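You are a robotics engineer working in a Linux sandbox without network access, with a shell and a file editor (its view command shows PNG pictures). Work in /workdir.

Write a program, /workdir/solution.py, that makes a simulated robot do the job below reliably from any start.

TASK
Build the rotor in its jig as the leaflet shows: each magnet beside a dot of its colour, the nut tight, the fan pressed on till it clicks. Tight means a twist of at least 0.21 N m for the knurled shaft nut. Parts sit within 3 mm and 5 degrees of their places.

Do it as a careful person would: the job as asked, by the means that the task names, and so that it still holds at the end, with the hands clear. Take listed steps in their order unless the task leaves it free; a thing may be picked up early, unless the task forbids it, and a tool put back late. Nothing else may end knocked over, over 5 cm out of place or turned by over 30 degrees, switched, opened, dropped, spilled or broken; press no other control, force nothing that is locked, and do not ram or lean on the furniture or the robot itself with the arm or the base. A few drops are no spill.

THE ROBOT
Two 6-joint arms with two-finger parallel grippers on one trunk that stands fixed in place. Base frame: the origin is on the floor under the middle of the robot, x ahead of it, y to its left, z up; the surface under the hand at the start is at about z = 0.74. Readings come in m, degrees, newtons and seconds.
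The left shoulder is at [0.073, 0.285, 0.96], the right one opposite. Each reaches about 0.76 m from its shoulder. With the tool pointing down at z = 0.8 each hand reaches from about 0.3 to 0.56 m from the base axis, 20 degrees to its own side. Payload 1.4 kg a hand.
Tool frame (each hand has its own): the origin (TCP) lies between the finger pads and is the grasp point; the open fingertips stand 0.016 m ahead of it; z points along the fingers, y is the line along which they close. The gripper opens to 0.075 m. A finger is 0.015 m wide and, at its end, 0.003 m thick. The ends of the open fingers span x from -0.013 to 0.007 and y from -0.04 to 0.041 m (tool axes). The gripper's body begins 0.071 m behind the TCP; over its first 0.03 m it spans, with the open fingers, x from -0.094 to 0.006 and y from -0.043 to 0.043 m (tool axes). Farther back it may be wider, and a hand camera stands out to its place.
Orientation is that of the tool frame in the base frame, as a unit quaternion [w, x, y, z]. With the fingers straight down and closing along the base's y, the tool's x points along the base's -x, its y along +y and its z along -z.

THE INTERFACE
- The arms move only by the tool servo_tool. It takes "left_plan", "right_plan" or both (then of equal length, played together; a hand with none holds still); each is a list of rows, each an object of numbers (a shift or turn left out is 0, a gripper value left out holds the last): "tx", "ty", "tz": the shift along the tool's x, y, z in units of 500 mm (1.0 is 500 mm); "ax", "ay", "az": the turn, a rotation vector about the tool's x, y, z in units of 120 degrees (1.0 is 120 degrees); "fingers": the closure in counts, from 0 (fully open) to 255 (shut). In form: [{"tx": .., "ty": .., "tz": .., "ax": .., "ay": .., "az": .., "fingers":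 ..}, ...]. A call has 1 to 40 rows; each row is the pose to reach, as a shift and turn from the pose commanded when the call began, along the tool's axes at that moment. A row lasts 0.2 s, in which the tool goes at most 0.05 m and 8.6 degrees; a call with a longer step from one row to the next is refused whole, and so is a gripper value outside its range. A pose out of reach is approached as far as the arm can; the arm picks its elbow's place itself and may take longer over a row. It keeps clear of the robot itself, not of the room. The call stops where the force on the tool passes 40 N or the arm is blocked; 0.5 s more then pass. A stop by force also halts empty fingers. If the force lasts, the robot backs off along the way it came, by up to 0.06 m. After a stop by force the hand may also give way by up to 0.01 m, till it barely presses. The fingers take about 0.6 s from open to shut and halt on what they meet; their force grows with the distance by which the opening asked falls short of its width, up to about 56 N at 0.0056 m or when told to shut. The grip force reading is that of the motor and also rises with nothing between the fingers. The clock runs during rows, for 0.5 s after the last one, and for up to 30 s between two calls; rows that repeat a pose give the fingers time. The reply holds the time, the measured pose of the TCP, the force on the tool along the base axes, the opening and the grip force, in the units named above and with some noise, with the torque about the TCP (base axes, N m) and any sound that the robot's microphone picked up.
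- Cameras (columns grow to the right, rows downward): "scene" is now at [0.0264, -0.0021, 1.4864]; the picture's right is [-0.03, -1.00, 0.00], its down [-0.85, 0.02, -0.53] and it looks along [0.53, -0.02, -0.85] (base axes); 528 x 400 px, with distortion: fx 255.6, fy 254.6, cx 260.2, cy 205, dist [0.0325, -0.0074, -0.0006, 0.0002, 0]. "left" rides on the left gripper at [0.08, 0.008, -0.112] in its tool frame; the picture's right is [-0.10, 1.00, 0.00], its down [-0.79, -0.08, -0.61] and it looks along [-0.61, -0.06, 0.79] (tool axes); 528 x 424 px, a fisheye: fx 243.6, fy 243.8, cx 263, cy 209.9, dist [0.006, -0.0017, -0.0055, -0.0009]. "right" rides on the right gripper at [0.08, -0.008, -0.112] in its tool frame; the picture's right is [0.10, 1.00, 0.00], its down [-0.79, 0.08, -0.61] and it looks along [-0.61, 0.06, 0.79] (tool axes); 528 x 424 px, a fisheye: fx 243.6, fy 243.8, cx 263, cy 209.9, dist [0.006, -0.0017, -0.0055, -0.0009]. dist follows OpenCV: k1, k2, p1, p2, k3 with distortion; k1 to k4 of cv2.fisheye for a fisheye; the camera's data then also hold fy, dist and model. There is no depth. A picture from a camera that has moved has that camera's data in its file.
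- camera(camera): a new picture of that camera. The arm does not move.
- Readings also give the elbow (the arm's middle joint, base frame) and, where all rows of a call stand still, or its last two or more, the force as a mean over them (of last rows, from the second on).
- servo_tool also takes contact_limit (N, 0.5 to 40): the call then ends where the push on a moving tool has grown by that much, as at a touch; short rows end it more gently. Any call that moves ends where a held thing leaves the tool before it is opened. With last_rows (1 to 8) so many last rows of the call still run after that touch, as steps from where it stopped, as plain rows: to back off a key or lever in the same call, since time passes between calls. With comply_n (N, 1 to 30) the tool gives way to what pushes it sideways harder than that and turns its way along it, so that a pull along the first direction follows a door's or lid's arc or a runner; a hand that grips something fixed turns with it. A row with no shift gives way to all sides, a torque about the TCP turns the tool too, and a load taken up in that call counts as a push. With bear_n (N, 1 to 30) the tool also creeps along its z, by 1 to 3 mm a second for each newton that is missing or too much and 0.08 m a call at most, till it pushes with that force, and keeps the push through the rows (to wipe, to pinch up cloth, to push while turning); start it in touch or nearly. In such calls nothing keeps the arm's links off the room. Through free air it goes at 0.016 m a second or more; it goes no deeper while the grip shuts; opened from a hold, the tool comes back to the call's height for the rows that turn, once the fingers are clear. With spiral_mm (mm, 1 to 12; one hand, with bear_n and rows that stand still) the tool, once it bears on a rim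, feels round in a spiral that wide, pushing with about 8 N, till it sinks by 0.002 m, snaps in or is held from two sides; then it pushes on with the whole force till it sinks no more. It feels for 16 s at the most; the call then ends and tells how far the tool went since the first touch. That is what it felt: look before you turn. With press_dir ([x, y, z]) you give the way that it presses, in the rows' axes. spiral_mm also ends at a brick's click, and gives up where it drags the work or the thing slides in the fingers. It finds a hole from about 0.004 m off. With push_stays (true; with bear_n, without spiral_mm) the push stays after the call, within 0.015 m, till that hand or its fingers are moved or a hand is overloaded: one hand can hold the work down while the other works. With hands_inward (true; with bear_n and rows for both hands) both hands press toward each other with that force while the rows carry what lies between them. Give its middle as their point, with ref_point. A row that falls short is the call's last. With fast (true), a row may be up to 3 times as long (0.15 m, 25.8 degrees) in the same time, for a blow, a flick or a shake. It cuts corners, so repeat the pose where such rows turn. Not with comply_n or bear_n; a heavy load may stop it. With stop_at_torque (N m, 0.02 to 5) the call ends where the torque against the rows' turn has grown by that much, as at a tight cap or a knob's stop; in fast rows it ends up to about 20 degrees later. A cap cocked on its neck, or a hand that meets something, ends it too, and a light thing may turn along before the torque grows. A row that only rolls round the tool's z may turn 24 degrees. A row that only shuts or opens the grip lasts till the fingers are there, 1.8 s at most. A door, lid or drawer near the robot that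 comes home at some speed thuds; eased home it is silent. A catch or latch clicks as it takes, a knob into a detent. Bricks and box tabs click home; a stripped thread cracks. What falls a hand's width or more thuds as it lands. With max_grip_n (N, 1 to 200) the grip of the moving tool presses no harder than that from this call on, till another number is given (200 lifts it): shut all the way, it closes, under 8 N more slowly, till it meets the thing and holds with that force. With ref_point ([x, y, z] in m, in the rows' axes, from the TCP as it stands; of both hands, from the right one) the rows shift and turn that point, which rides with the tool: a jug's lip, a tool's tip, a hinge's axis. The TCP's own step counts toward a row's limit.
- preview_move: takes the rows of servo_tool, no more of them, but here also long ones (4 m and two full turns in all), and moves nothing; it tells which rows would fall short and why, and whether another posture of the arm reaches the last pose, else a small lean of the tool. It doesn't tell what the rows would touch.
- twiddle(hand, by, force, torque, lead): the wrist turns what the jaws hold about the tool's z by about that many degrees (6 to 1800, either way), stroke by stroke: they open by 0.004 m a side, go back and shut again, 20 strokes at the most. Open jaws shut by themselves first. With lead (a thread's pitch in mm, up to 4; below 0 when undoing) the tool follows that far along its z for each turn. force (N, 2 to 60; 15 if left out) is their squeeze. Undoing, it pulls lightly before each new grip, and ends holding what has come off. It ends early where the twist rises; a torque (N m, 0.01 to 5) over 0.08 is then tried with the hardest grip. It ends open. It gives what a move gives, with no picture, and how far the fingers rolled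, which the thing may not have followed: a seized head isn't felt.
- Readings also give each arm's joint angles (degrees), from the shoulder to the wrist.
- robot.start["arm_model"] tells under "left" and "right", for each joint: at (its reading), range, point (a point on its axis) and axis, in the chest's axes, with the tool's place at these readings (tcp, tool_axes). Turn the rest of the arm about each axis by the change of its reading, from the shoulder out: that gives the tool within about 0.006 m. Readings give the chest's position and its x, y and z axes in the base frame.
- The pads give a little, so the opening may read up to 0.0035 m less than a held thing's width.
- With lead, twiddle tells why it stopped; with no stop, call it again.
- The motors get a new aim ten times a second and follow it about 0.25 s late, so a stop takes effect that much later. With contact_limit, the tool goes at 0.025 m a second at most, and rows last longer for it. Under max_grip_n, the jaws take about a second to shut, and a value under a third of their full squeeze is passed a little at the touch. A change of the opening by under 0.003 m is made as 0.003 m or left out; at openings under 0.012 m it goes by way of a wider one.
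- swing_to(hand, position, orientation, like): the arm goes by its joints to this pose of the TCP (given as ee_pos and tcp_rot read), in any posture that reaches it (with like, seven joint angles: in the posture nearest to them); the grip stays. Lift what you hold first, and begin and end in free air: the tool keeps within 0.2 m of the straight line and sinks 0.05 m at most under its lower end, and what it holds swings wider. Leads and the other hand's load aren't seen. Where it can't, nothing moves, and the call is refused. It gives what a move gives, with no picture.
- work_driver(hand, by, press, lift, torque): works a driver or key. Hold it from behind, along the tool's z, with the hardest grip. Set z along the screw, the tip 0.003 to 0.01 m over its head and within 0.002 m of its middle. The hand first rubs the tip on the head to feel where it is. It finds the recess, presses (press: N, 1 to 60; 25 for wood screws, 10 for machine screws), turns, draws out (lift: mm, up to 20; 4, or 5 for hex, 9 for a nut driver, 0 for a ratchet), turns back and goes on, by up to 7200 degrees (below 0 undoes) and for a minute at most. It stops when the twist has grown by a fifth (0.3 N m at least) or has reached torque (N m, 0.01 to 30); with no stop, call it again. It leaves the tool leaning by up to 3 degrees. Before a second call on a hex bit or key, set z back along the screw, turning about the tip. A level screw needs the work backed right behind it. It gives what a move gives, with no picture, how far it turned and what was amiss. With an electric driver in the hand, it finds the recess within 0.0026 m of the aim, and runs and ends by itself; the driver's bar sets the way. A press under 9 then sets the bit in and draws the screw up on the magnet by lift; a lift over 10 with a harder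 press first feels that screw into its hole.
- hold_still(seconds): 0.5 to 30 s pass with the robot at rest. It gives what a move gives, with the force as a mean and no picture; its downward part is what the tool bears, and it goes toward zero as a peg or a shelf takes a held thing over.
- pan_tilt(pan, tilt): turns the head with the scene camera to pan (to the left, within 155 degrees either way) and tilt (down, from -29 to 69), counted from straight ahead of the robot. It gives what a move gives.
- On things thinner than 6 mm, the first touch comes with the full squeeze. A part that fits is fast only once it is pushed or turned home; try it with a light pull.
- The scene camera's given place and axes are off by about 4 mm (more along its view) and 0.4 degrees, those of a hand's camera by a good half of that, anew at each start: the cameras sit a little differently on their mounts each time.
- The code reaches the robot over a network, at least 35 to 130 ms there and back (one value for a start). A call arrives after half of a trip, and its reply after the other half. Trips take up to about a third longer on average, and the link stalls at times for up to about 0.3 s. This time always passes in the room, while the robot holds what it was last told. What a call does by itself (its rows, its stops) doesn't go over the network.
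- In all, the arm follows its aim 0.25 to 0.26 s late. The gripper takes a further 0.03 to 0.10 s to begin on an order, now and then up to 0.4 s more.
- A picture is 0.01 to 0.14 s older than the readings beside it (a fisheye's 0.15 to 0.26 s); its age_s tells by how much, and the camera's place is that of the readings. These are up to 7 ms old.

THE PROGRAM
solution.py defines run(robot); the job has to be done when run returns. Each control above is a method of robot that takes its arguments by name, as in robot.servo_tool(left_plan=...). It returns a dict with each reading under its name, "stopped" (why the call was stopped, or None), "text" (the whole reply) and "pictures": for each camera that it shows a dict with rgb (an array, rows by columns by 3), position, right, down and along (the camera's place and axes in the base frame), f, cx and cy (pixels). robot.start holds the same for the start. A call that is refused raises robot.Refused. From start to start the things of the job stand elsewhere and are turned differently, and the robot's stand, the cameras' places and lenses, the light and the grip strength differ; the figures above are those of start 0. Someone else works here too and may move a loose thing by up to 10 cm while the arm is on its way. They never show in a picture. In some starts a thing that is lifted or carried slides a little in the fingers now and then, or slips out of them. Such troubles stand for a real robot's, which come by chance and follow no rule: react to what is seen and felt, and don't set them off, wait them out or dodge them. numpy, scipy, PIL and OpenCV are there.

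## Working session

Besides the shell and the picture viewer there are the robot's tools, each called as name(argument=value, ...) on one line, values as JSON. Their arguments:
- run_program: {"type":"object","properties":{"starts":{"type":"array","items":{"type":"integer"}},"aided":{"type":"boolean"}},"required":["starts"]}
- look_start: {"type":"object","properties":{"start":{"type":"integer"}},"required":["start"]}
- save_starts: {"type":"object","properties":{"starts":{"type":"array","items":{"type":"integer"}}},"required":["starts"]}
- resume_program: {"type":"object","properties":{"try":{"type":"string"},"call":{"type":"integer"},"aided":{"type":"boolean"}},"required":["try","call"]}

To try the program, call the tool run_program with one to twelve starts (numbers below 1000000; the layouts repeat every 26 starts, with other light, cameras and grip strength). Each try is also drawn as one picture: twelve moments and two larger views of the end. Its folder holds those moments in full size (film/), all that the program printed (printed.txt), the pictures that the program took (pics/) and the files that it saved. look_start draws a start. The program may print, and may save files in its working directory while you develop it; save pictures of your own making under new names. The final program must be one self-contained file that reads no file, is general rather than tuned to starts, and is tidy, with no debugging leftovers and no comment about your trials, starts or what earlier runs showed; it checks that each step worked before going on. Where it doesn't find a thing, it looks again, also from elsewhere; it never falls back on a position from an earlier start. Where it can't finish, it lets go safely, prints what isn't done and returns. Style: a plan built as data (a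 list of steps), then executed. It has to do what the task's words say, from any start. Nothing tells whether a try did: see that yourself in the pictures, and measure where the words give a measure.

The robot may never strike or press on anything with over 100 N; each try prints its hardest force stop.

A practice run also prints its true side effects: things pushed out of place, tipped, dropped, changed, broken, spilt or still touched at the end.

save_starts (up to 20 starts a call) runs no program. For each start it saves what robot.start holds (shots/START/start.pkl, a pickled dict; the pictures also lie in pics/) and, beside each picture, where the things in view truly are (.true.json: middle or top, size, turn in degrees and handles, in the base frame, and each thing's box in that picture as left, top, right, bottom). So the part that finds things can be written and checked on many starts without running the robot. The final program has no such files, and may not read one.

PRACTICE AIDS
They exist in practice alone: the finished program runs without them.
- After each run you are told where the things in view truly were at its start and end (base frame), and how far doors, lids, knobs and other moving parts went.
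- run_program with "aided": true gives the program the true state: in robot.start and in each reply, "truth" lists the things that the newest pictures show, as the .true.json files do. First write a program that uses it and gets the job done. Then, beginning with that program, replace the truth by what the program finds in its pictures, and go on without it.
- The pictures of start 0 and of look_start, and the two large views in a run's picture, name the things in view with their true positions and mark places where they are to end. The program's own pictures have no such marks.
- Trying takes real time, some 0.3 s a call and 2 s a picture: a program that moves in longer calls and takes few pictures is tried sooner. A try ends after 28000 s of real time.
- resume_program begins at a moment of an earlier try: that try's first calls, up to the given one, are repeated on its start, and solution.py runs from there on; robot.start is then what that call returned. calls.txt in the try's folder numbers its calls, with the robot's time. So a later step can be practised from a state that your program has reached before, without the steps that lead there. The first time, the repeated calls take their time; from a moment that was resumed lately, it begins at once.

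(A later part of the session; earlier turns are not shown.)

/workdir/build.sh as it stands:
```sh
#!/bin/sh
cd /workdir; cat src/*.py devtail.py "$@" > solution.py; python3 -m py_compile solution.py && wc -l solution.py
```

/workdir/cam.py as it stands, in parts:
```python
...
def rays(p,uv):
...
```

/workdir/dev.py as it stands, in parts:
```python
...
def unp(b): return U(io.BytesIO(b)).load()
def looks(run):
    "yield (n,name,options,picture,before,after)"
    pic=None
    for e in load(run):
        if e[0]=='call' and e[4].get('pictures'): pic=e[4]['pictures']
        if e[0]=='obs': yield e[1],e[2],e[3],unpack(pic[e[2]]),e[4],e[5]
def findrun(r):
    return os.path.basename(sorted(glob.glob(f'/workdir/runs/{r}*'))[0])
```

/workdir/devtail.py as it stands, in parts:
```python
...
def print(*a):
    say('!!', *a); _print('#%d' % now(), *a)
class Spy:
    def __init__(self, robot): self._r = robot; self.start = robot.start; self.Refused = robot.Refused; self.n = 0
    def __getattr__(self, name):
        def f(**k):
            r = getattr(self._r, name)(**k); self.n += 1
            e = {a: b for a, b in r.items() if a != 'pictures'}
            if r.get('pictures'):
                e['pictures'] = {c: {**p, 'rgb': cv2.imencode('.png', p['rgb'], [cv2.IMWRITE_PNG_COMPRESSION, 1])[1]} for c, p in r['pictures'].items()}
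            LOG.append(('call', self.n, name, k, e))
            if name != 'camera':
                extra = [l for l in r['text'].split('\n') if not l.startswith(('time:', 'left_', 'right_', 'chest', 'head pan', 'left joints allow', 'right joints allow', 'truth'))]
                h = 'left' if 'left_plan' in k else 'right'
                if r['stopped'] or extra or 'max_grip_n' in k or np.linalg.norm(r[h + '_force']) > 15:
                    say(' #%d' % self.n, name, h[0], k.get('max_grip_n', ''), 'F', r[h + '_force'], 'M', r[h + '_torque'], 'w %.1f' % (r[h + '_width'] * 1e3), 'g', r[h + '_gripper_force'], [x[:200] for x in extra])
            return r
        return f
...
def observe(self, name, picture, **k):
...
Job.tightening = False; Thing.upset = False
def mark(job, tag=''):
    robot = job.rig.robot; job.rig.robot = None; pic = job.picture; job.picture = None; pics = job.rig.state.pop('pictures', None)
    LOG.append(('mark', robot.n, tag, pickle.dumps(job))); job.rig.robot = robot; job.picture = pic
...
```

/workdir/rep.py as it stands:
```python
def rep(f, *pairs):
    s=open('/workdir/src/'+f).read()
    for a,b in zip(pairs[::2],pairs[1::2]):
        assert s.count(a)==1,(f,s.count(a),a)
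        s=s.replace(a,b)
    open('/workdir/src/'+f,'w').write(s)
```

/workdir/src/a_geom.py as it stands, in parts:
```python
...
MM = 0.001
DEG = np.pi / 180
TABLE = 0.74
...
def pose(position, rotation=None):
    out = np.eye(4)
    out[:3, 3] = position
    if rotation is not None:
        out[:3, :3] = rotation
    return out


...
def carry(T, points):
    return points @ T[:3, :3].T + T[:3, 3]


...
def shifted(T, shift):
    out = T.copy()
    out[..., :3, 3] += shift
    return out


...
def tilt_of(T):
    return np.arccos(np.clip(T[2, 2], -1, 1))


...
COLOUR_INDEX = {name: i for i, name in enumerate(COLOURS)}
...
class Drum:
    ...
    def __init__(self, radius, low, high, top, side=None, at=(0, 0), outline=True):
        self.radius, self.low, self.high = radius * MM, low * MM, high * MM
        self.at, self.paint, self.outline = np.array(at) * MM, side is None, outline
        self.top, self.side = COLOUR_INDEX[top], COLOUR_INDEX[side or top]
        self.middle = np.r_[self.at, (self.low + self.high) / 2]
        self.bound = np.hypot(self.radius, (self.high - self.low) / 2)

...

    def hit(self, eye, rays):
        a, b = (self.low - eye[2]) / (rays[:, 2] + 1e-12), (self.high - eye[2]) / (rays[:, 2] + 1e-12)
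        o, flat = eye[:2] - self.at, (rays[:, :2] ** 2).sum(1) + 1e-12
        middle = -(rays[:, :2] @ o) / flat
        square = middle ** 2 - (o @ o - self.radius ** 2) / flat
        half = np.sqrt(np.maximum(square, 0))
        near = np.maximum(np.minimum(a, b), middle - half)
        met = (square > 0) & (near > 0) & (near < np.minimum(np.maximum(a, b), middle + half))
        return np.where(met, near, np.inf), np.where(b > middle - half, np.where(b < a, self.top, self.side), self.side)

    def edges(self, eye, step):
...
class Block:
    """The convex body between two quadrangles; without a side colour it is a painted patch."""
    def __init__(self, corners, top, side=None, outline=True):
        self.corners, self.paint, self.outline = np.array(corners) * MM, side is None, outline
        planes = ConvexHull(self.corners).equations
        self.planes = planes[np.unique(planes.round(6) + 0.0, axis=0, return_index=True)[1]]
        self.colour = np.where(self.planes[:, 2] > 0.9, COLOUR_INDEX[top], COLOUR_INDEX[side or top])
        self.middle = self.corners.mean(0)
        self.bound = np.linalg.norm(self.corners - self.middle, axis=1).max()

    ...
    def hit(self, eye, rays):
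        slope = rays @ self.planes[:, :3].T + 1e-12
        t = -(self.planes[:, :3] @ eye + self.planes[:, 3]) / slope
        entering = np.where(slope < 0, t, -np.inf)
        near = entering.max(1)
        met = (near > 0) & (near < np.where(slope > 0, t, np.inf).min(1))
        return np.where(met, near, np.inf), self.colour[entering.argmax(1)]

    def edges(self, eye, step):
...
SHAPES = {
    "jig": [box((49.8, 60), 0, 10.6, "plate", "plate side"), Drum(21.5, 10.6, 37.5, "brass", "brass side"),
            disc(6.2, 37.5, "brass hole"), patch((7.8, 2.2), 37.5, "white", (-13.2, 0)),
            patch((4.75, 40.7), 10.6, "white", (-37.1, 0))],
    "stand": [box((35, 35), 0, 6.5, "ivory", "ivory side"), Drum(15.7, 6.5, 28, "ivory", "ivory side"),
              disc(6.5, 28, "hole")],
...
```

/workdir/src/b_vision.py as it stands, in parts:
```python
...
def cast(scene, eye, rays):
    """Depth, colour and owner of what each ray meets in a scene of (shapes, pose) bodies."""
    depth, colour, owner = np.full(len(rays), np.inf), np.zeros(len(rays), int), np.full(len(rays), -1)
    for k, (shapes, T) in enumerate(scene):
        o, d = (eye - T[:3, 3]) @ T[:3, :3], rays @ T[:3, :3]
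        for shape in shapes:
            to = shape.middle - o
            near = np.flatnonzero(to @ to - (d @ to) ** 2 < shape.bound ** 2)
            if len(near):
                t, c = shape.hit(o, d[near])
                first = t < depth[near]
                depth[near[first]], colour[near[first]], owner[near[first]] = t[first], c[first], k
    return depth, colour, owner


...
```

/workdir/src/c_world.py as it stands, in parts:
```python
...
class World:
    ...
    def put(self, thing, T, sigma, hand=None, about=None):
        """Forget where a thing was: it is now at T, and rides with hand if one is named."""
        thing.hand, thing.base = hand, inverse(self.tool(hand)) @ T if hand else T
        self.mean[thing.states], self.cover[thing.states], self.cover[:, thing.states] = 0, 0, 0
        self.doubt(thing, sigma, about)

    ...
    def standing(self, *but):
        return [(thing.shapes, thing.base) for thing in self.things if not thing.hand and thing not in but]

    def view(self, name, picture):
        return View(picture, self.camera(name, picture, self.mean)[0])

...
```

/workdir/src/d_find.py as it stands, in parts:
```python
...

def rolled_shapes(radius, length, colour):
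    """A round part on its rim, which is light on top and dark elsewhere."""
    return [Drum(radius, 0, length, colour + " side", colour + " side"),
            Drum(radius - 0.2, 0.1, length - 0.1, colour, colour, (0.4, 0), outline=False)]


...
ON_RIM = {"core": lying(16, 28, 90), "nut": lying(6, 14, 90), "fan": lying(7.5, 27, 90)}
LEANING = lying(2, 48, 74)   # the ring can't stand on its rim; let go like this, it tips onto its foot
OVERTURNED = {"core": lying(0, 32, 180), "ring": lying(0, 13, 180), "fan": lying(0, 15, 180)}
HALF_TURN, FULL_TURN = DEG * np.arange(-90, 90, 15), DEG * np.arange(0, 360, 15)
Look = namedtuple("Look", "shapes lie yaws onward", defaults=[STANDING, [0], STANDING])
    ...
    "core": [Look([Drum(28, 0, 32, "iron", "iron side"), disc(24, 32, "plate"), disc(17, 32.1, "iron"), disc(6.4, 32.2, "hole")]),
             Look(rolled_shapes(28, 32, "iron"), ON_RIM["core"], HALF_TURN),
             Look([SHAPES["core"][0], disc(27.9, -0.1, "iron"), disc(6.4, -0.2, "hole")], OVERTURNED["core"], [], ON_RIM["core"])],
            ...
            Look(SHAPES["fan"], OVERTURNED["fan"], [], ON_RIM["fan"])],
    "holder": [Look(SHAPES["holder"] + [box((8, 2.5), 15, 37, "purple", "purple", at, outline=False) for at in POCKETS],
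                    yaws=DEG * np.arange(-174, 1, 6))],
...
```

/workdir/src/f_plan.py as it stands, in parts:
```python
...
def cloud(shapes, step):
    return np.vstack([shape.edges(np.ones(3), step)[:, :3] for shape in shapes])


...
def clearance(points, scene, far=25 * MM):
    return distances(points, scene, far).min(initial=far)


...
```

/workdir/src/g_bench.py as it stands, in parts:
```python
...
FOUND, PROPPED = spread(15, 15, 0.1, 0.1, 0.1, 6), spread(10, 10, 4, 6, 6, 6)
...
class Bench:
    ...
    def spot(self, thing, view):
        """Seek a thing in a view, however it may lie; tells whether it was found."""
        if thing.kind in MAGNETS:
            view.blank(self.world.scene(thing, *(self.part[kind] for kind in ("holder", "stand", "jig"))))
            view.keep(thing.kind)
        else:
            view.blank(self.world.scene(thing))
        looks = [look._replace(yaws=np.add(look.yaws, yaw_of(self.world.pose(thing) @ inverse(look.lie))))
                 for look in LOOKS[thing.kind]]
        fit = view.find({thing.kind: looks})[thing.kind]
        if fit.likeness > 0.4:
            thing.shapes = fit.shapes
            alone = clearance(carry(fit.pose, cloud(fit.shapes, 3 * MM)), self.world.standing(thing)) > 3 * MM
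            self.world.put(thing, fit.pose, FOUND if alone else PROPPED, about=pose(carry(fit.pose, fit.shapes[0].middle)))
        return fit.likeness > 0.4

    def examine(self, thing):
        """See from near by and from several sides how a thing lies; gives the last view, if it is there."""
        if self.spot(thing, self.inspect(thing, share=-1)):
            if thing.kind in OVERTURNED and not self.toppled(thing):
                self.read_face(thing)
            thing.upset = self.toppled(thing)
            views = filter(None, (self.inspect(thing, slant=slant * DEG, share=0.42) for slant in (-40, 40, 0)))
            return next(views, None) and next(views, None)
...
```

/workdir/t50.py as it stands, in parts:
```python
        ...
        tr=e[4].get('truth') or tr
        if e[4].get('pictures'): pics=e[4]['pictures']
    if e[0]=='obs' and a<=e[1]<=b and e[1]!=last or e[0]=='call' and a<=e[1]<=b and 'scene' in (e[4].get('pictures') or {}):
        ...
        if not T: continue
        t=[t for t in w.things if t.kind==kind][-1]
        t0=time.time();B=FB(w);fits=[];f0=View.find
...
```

View /workdir/v/a.png

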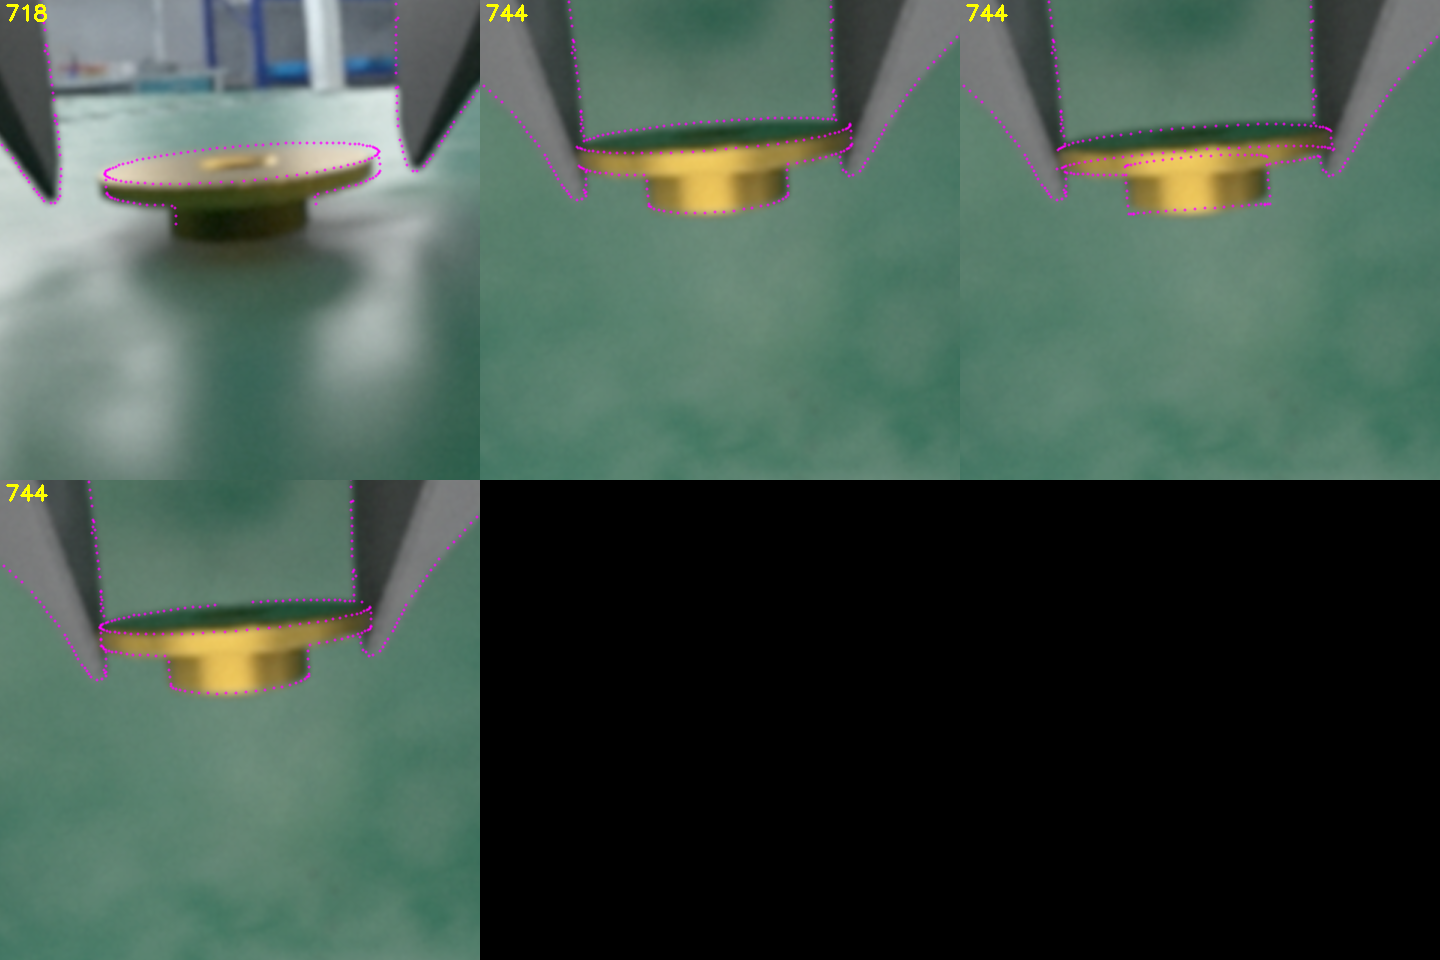

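```bash
cd /workdir && python3 - <<'E'
from rep import rep
rep('a_geom.py','''    def hit(self, eye, rays):
        a, b =''','''    def hit(self, eye, rays, up):
        """How far each ray goes to meet the body, and the colour there: what faces up has that of the top."""
        a, b =''',
'''        return np.where(met, near, np.inf), np.where(b > middle - half, np.where(b < a, self.top, self.side), self.side)
''','''        facing = np.where(near > middle - half, -np.sign(rays[:, 2]) * up[2],
                          (o @ up[:2] + near * (rays[:, :2] @ up[:2])) / self.radius)
        return np.where(met, near, np.inf), np.where(facing > 0.5, self.top, self.side)
''','''        self.colour = np.where(self.planes[:, 2] > 0.9, COLOUR_INDEX[top], COLOUR_INDEX[side or top])
''','''        self.top, self.side = COLOUR_INDEX[top], COLOUR_INDEX[side or top]
''','''    def hit(self, eye, rays):
        slope''','''    def hit(self, eye, rays, up):
        slope''','''        return np.where(met, near, np.inf), self.colour[entering.argmax(1)]
''','''        facing = (self.planes[:, :3] @ up)[entering.argmax(1)]
        return np.where(met, near, np.inf), np.where(facing > 0.5, self.top, self.side)
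''')
rep('b_vision.py','shape.hit(o, d[near])','shape.hit(o, d[near], T[2, :3])')
s=open('/workdir/src/d_find.py').read()
a=s.index('def rolled_shapes');b=s.index('BENCH = ')
c=s.index('''             Look(rolled_shapes(28''');d=s.index('    "holder": [Look')
rep('d_find.py',s[a:b],'',s[c:d],'''             Look(SHAPES["core"][:1], ON_RIM["core"], HALF_TURN), Look(SHAPES["core"][:1], OVERTURNED["core"], [], ON_RIM["core"])],
    "ring": [Look(SHAPES["ring"]), Look(SHAPES["ring"], OVERTURNED["ring"], [], LEANING)],
    "nut": [Look(SHAPES["nut"]), Look(SHAPES["nut"], ON_RIM["nut"], HALF_TURN)],
    "fan": [Look(SHAPES["fan"]), Look(SHAPES["fan"], ON_RIM["fan"], HALF_TURN),
            Look(SHAPES["fan"], OVERTURNED["fan"], [], ON_RIM["fan"])],
''')
s=open('dev.py').read()
if 'def __getattr__' not in s:
    s+='''
def _old(self,n):
    if n in ('top','side') and 'colour' in self.__dict__: return self.colour[self.planes[:,2].argmax() if n=='top' else self.planes[:,2].argmin()]
    raise AttributeError(n)
Block.__getattr__=_old
'''
    open('dev.py','w').write(s)
    s=open('devtail.py').read()
    s=s.replace("def mark(job","""def _old(self,n):
    if n in ('top','side') and 'colour' in self.__dict__: return self.colour[self.planes[:,2].argmax() if n=='top' else self.planes[:,2].argmin()]
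    raise AttributeError(n)
Block.__getattr__=_old
def mark(job""")
    open('devtail.py','w').write(s)
E
(python3 t50.py 039_start5 core 95 103 a2;python3 t50.py 039_start5 core 148 156 a3; python3 t50.py 039_start5 nut 187 195 a4;  python3 t50.py 037_start2 ring 654 662 a6) | cut -c1-70
cat > t52.py <<'E'
# re-observe with the held thing: t52 run a b
from dev import *
run=findrun(sys.argv[1]);last=0
for n,name,k,pic,b,a in looks(run):
    if int(sys.argv[2])<=n<=int(sys.argv[3]) and n!=last and name!='scene':
        last=n;w=unp(b);t=[t for t in w.things if t.hand]
        if not t: continue
        t=t[0];t.shapes=SHAPES[t.kind][:2 if t.kind=='ring' else 1] if tilt_of(w.pose(t))>.5 else t.shapes;T0=w.pose(t);sh=w.observe(name,pic)
        print(n,t.kind,'share %.2f'%sh.get(t,0),'tilt %.1f -> %.1f'%(tilt_of(T0)/DEG,tilt_of(w.pose(t))/DEG))
E
python3 t52.py 042_start2 697 750; python3 t52.py 040_start5 260 290;  python3 t52.py 040_start5 520 535
```

```text
95 right True 0.89 share 0.94 tilt 90 axis 75 [-2.64  0.91  0.  ]  | t
97 right True 0.90 share 0.90 tilt 90 axis 75 [-2.64  0.71 -0.  ]  | t
99 right True 0.87 share 0.77 tilt 90 axis 75 [-2.93  1.08  0.  ]  | t
101 right True 0.86 share 0.75 tilt 90 axis 75 [-2.51  0.78  0.  ]  | 
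103 scene True 0.87 share 0.00 tilt 90 axis 75 [-4.22  0.45  0.  ]  | 
148 left True 0.78 share 0.95 tilt 180 axis 155 [-3.27  4.32  0.02]  |
150 left True 0.79 share 0.95 tilt 180 axis 83 [-3.69  4.16  0.01]  | 
152 left True 0.78 share 0.89 tilt 180 axis -171 [-3.59  4.12  0.02]  
154 left True 0.82 share 0.81 tilt 180 axis 173 [-2.46  3.94  0.01]  |
156 scene True 0.88 share 0.00 tilt 0 axis -180 [-4.5   4.04  0.  ]  |
187 right True 0.83 share 0.73 tilt 90 axis 75 [-3.58  0.85 -0.  ]  | 
189 right True 0.86 share 0.80 tilt 90 axis 74 [-3.67  0.48 -0.  ]  | 
191 right True 0.87 share 0.66 tilt 90 axis 75 [-3.84  0.88 -0.  ]  | 
193 right True 0.87 share 0.57 tilt 90 axis 75 [-3.94  0.8  -0.  ]  | 
195 scene True 0.83 share 0.00 tilt 90 axis 75 [-1.98  2.24  0.  ]  | 
654 left True 0.93 share 1.00 tilt 180 axis -115 [ 3.71 -5.27  5.16]  
656 scene True 0.90 share 0.00 tilt 0 axis -180 [ 9.12 -2.38 -4.15]  |
658 left True 0.95 share 1.00 tilt 180 axis 71 [ 4.08 -5.2   5.15]  | 
660 left True 0.96 share 1.00 tilt 180 axis 82 [ 4.4  -5.33  5.15]  | 
662 left True 0.95 share 1.00 tilt 180 axis 44 [ 4.   -5.07  5.15]  | 
697 ring share 0.58 tilt 74.3 -> 74.3
699 ring share 0.36 tilt 73.9 -> 74.1
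702 ring share 0.34 tilt 74.1 -> 74.4
744 ring share 0.56 tilt 74.1 -> 74.9
746 ring share 0.56 tilt 74.4 -> 74.1
749 ring share 0.58 tilt 74.4 -> 74.3
271 core share 0.59 tilt 90.5 -> 90.6
273 core share 0.61 tilt 90.8 -> 90.5
280 core share 0.59 tilt 90.2 -> 89.7
527 nut share 0.00 tilt 0.6 -> 0.6
529 nut share 0.16 tilt 0.1 -> 0.1
```

```bash
cd /workdir && grep -lE "shaft.*TRUE.*tilt (5|6|9|10)[0-9] " runs/*/trace.txt; grep -E "shaft.*TRUE.*tilt (5|6|9|10)[0-9] " runs/*/trace.txt | cut -c1-150 | head; history | tail -1; ls -t t*.py | head -20 | tr '\n' ' '
```

```text
runs/031_start9/trace.txt
runs/031_start9/trace.txt:rests shaft False (-0.7 2.6 16.5) tilt 0.4,-0.4 yaw 4.3 TRUE (373 46 -31) tilt 106 yaw -15
runs/031_start9/trace.txt:rests shaft False (-134.8 43.6 -0.1) tilt -0.0,-0.2 yaw 0.6 TRUE (373 46 -31) tilt 106 yaw -15
runs/031_start9/trace.txt:rests shaft False (-132.1 40.1 -0.1) tilt -0.0,-0.2 yaw 0.8 TRUE (373 46 -31) tilt 106 yaw -15
runs/031_start9/trace.txt:rests shaft False (-135.2 43.4 -0.2) tilt -0.1,-0.2 yaw 0.8 TRUE (373 46 -31) tilt 106 yaw -15
runs/031_start9/trace.txt:rests shaft False (-134.1 39.9 -0.2) tilt -0.1,-0.2 yaw 0.8 TRUE (373 46 -31) tilt 106 yaw -15
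t52.py t51.py t50.py t49.py t48.py t47.py t46.py t45.py t44.py t43.py t42.py t41.py t21.py t40.py t39.py t38.py t37.py t36.py t35.py t34.py 
```

```bash
cd /workdir && python3 - <<'E'
from rep import rep
rep('g_bench.py','''            thing.shapes = fit.shapes
            alone = clearance(carry(fit.pose, cloud(fit.shapes, 3 * MM)), self.world.standing(thing)) > 3 * MM
            self.world.put(thing, fit.pose, FOUND if alone else PROPPED, about=pose(carry(fit.pose, fit.shapes[0].middle)))
        return fit.likeness > 0.4
''','''            thing.shapes = fit.shapes
            self.prop(thing, fit.pose, view.eye)
        return fit.likeness > 0.4

    def prop(self, thing, T, eye):
        """Note where a thing seems to lie on the bench; seen against another, it lies on that, nearer to the eye."""
        scene, middle = self.world.standing(thing), carry(T, thing.shapes[0].middle)
        foot, way = np.r_[middle[:2], TABLE + 0.3 * MM], (eye - middle) / (eye - middle)[2]
        shift = way * next((up for up in MM * np.arange(18) if clearance(foot[None] + way * up, scene) > 0), 0)
        alone = clearance(carry(T, cloud(thing.shapes, 3 * MM)), scene) > 3 * MM
        self.world.put(thing, shifted(T, shift), FOUND if alone else PROPPED, about=pose(middle + shift))
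''')
E
grep -E "^(spot|examined)|!!" runs/037_start7/trace.txt | head -8 | cut -c1-150;  grep -n -m1 -B3 "^spot" runs/037_start7/trace.txt | cut -c1-100
```

```text
spot blue False (920.0 580.0 0.0) tilt 0.0,0.0 yaw 0.0 TRUE (616 126 12) tilt 90 yaw 180
spot blue True (664.3 123.6 2.5) tilt -55.3,14.8 yaw -15.0 TRUE (616 126 12) tilt 90 yaw 180
spot blue True (639.3 107.9 2.5) tilt -0.0,57.3 yaw -90.0 TRUE (616 126 12) tilt 90 yaw 180
examined blue False (639.3 107.9 2.5) tilt -0.0,57.3 yaw -90.0 TRUE (616 126 12) tilt 90 yaw 180
spot blue True (637.5 113.6 8.0) tilt -0.0,57.3 yaw 0.0 TRUE (616 126 12) tilt 90 yaw 180
spot blue True (640.1 108.2 2.5) tilt -0.0,57.3 yaw -90.0 TRUE (616 126 12) tilt 90 yaw 180
examined blue False (639.8 108.2 2.2) tilt 1.6,57.3 yaw -91.6 TRUE (616 126 12) tilt 90 yaw 180
spot blue True (635.8 102.2 8.0) tilt -0.0,57.3 yaw 0.0 TRUE (616 126 12) tilt 90 yaw 180
206- #294 look r [ 0.2 -0.9  0.8] ho99 ji88 fa83 nu88 ro58
207-located holder (495.4 -102.5 0.0) tilt -0.0,-0.0 yaw -72.8 TRUE (490 -103 0) tilt 0 yaw 18 
208-magnets ['red', 'blue']
209:spot blue False (920.0 580.0 0.0) tilt 0.0,0.0 yaw 0.0 TRUE (616 126 12) tilt 90 yaw 180
```

```bash
cd /workdir && python3 t50.py 037_start7 blue 295 325 | cut -c1-120
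```

```text
Traceback (most recent call last):
  File "/workdir/t50.py", line 17, in <module>
    for h in HANDS: w.note(h,PARKED[h])
                    ^
NameError: name 'w' is not defined
```

View /workdir/v/a.png

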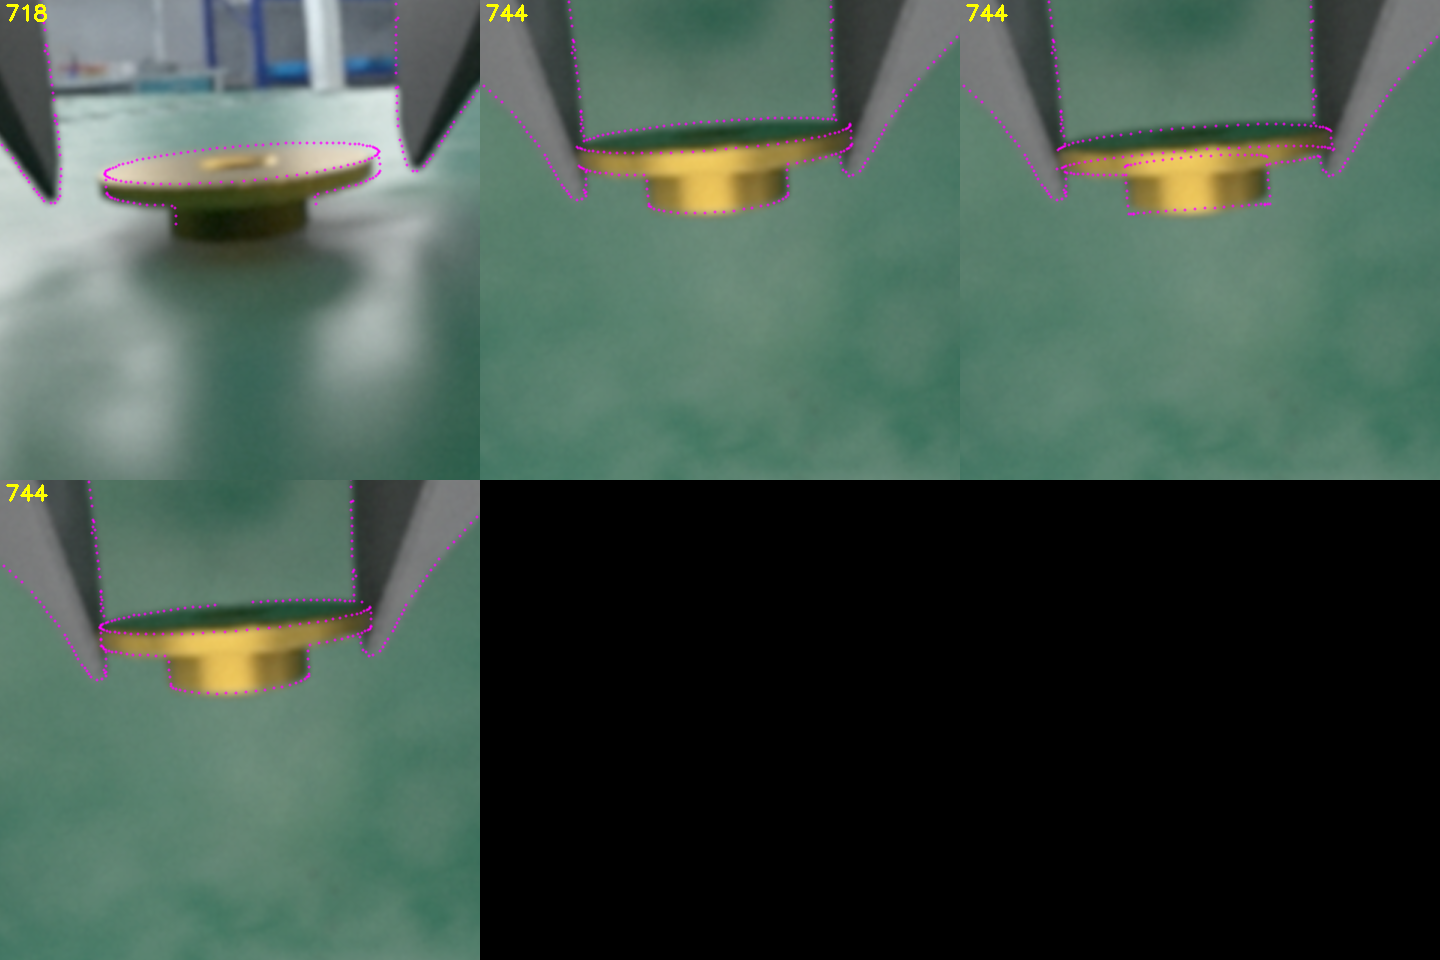

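```bash
cd /workdir && sed -i "s/^        if e\[4\].get('pictures'): pics=e\[4\]\['pictures'\]/&\n    if e[0]=='obs' and e[1]<a and e[1]>a-30: w=unp(e[5])/; s/t=\[t for t in w.things if t.kind==kind\]\[-1\]/t=[t for t in w.things if t.kind==kind][-1];T=sorted(T,key=lambda t:-t['tilt'])/" t50.py && python3 t50.py 037_start7 blue 298 330 | cut -c1-120
```

```text
299 left True 0.77 share 0.00 tilt 90 axis -15 [ 32.85   1.76 -17.5 ] propped | true 90 90.0 0.3s
301 left True 0.87 share 0.89 tilt 93 axis -95 [15.82 -1.6  -7.23] propped | true 90 90.0 0.5s
303 left True 0.85 share 0.74 tilt 93 axis -94 [14.53 -3.84 -8.05] propped | true 90 90.0 0.5s
305 left True 0.74 share 0.94 tilt 92 axis -92 [ 9.35  0.29 -0.61] propped | true 90 90.0 0.3s
307 left True 0.86 share 0.95 tilt 92 axis -92 [15.04 -2.15 -7.09] propped | true 90 90.0 0.5s
309 left True 0.90 share 0.96 tilt 90 axis -90 [ 9.84 -0.27 -1.15] propped | true 90 90.0 0.5s
311 left True 0.82 share 1.00 tilt 89 axis -91 [ 9.9  -0.4  -1.06] propped | true 90 90.0 0.5s
313 left True 0.84 share 0.94 tilt 92 axis -94 [14.8  -1.63 -6.86] propped | true 90 90.0 0.4s
315 left True 0.88 share 0.76 tilt 92 axis -94 [13.96 -4.41 -7.06] propped | true 90 90.0 0.4s
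318 right False 0.00 share 0.00 tilt 90 axis -90 [ 23.51   0.64 -17.5 ] propped | true 90 90.0 0.2s
320 right False 0.00 share 0.00 tilt 90 axis -90 [ 23.51   0.64 -17.5 ] propped | true 90 90.0 0.2s
322 right False 0.00 share 0.00 tilt 90 axis -90 [ 23.51   0.64 -17.5 ] propped | true 90 90.0 0.1s
328 left True 0.76 share 0.95 tilt 91 axis -93 [14.99 -0.22 -7.17] propped | true 90 90.0 0.6s
```

View /workdir/v/a.png

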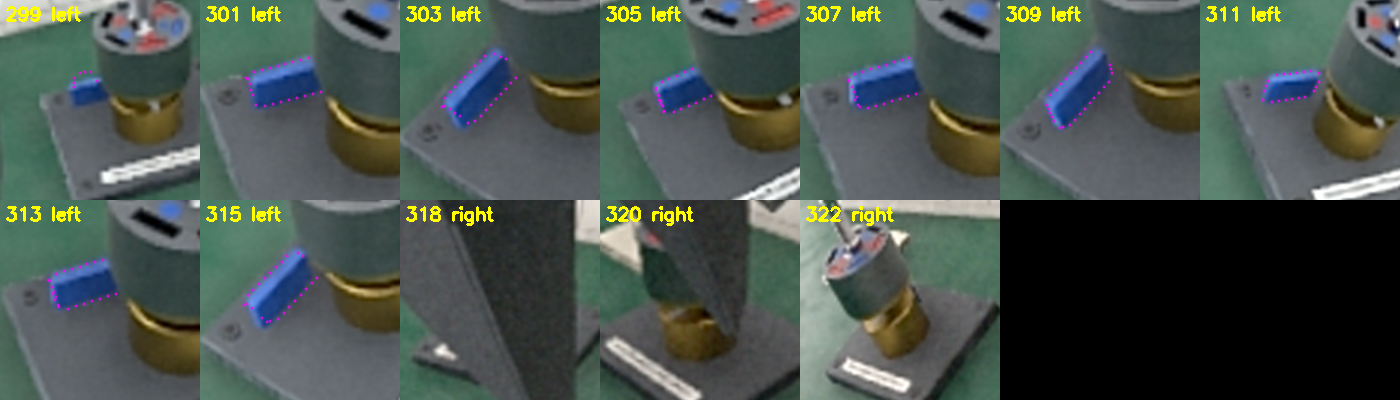

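```bash
cd /workdir && rm -rf src_043 && cp -r src src_043 && ./build.sh
```

```text
1939 solution.py
```

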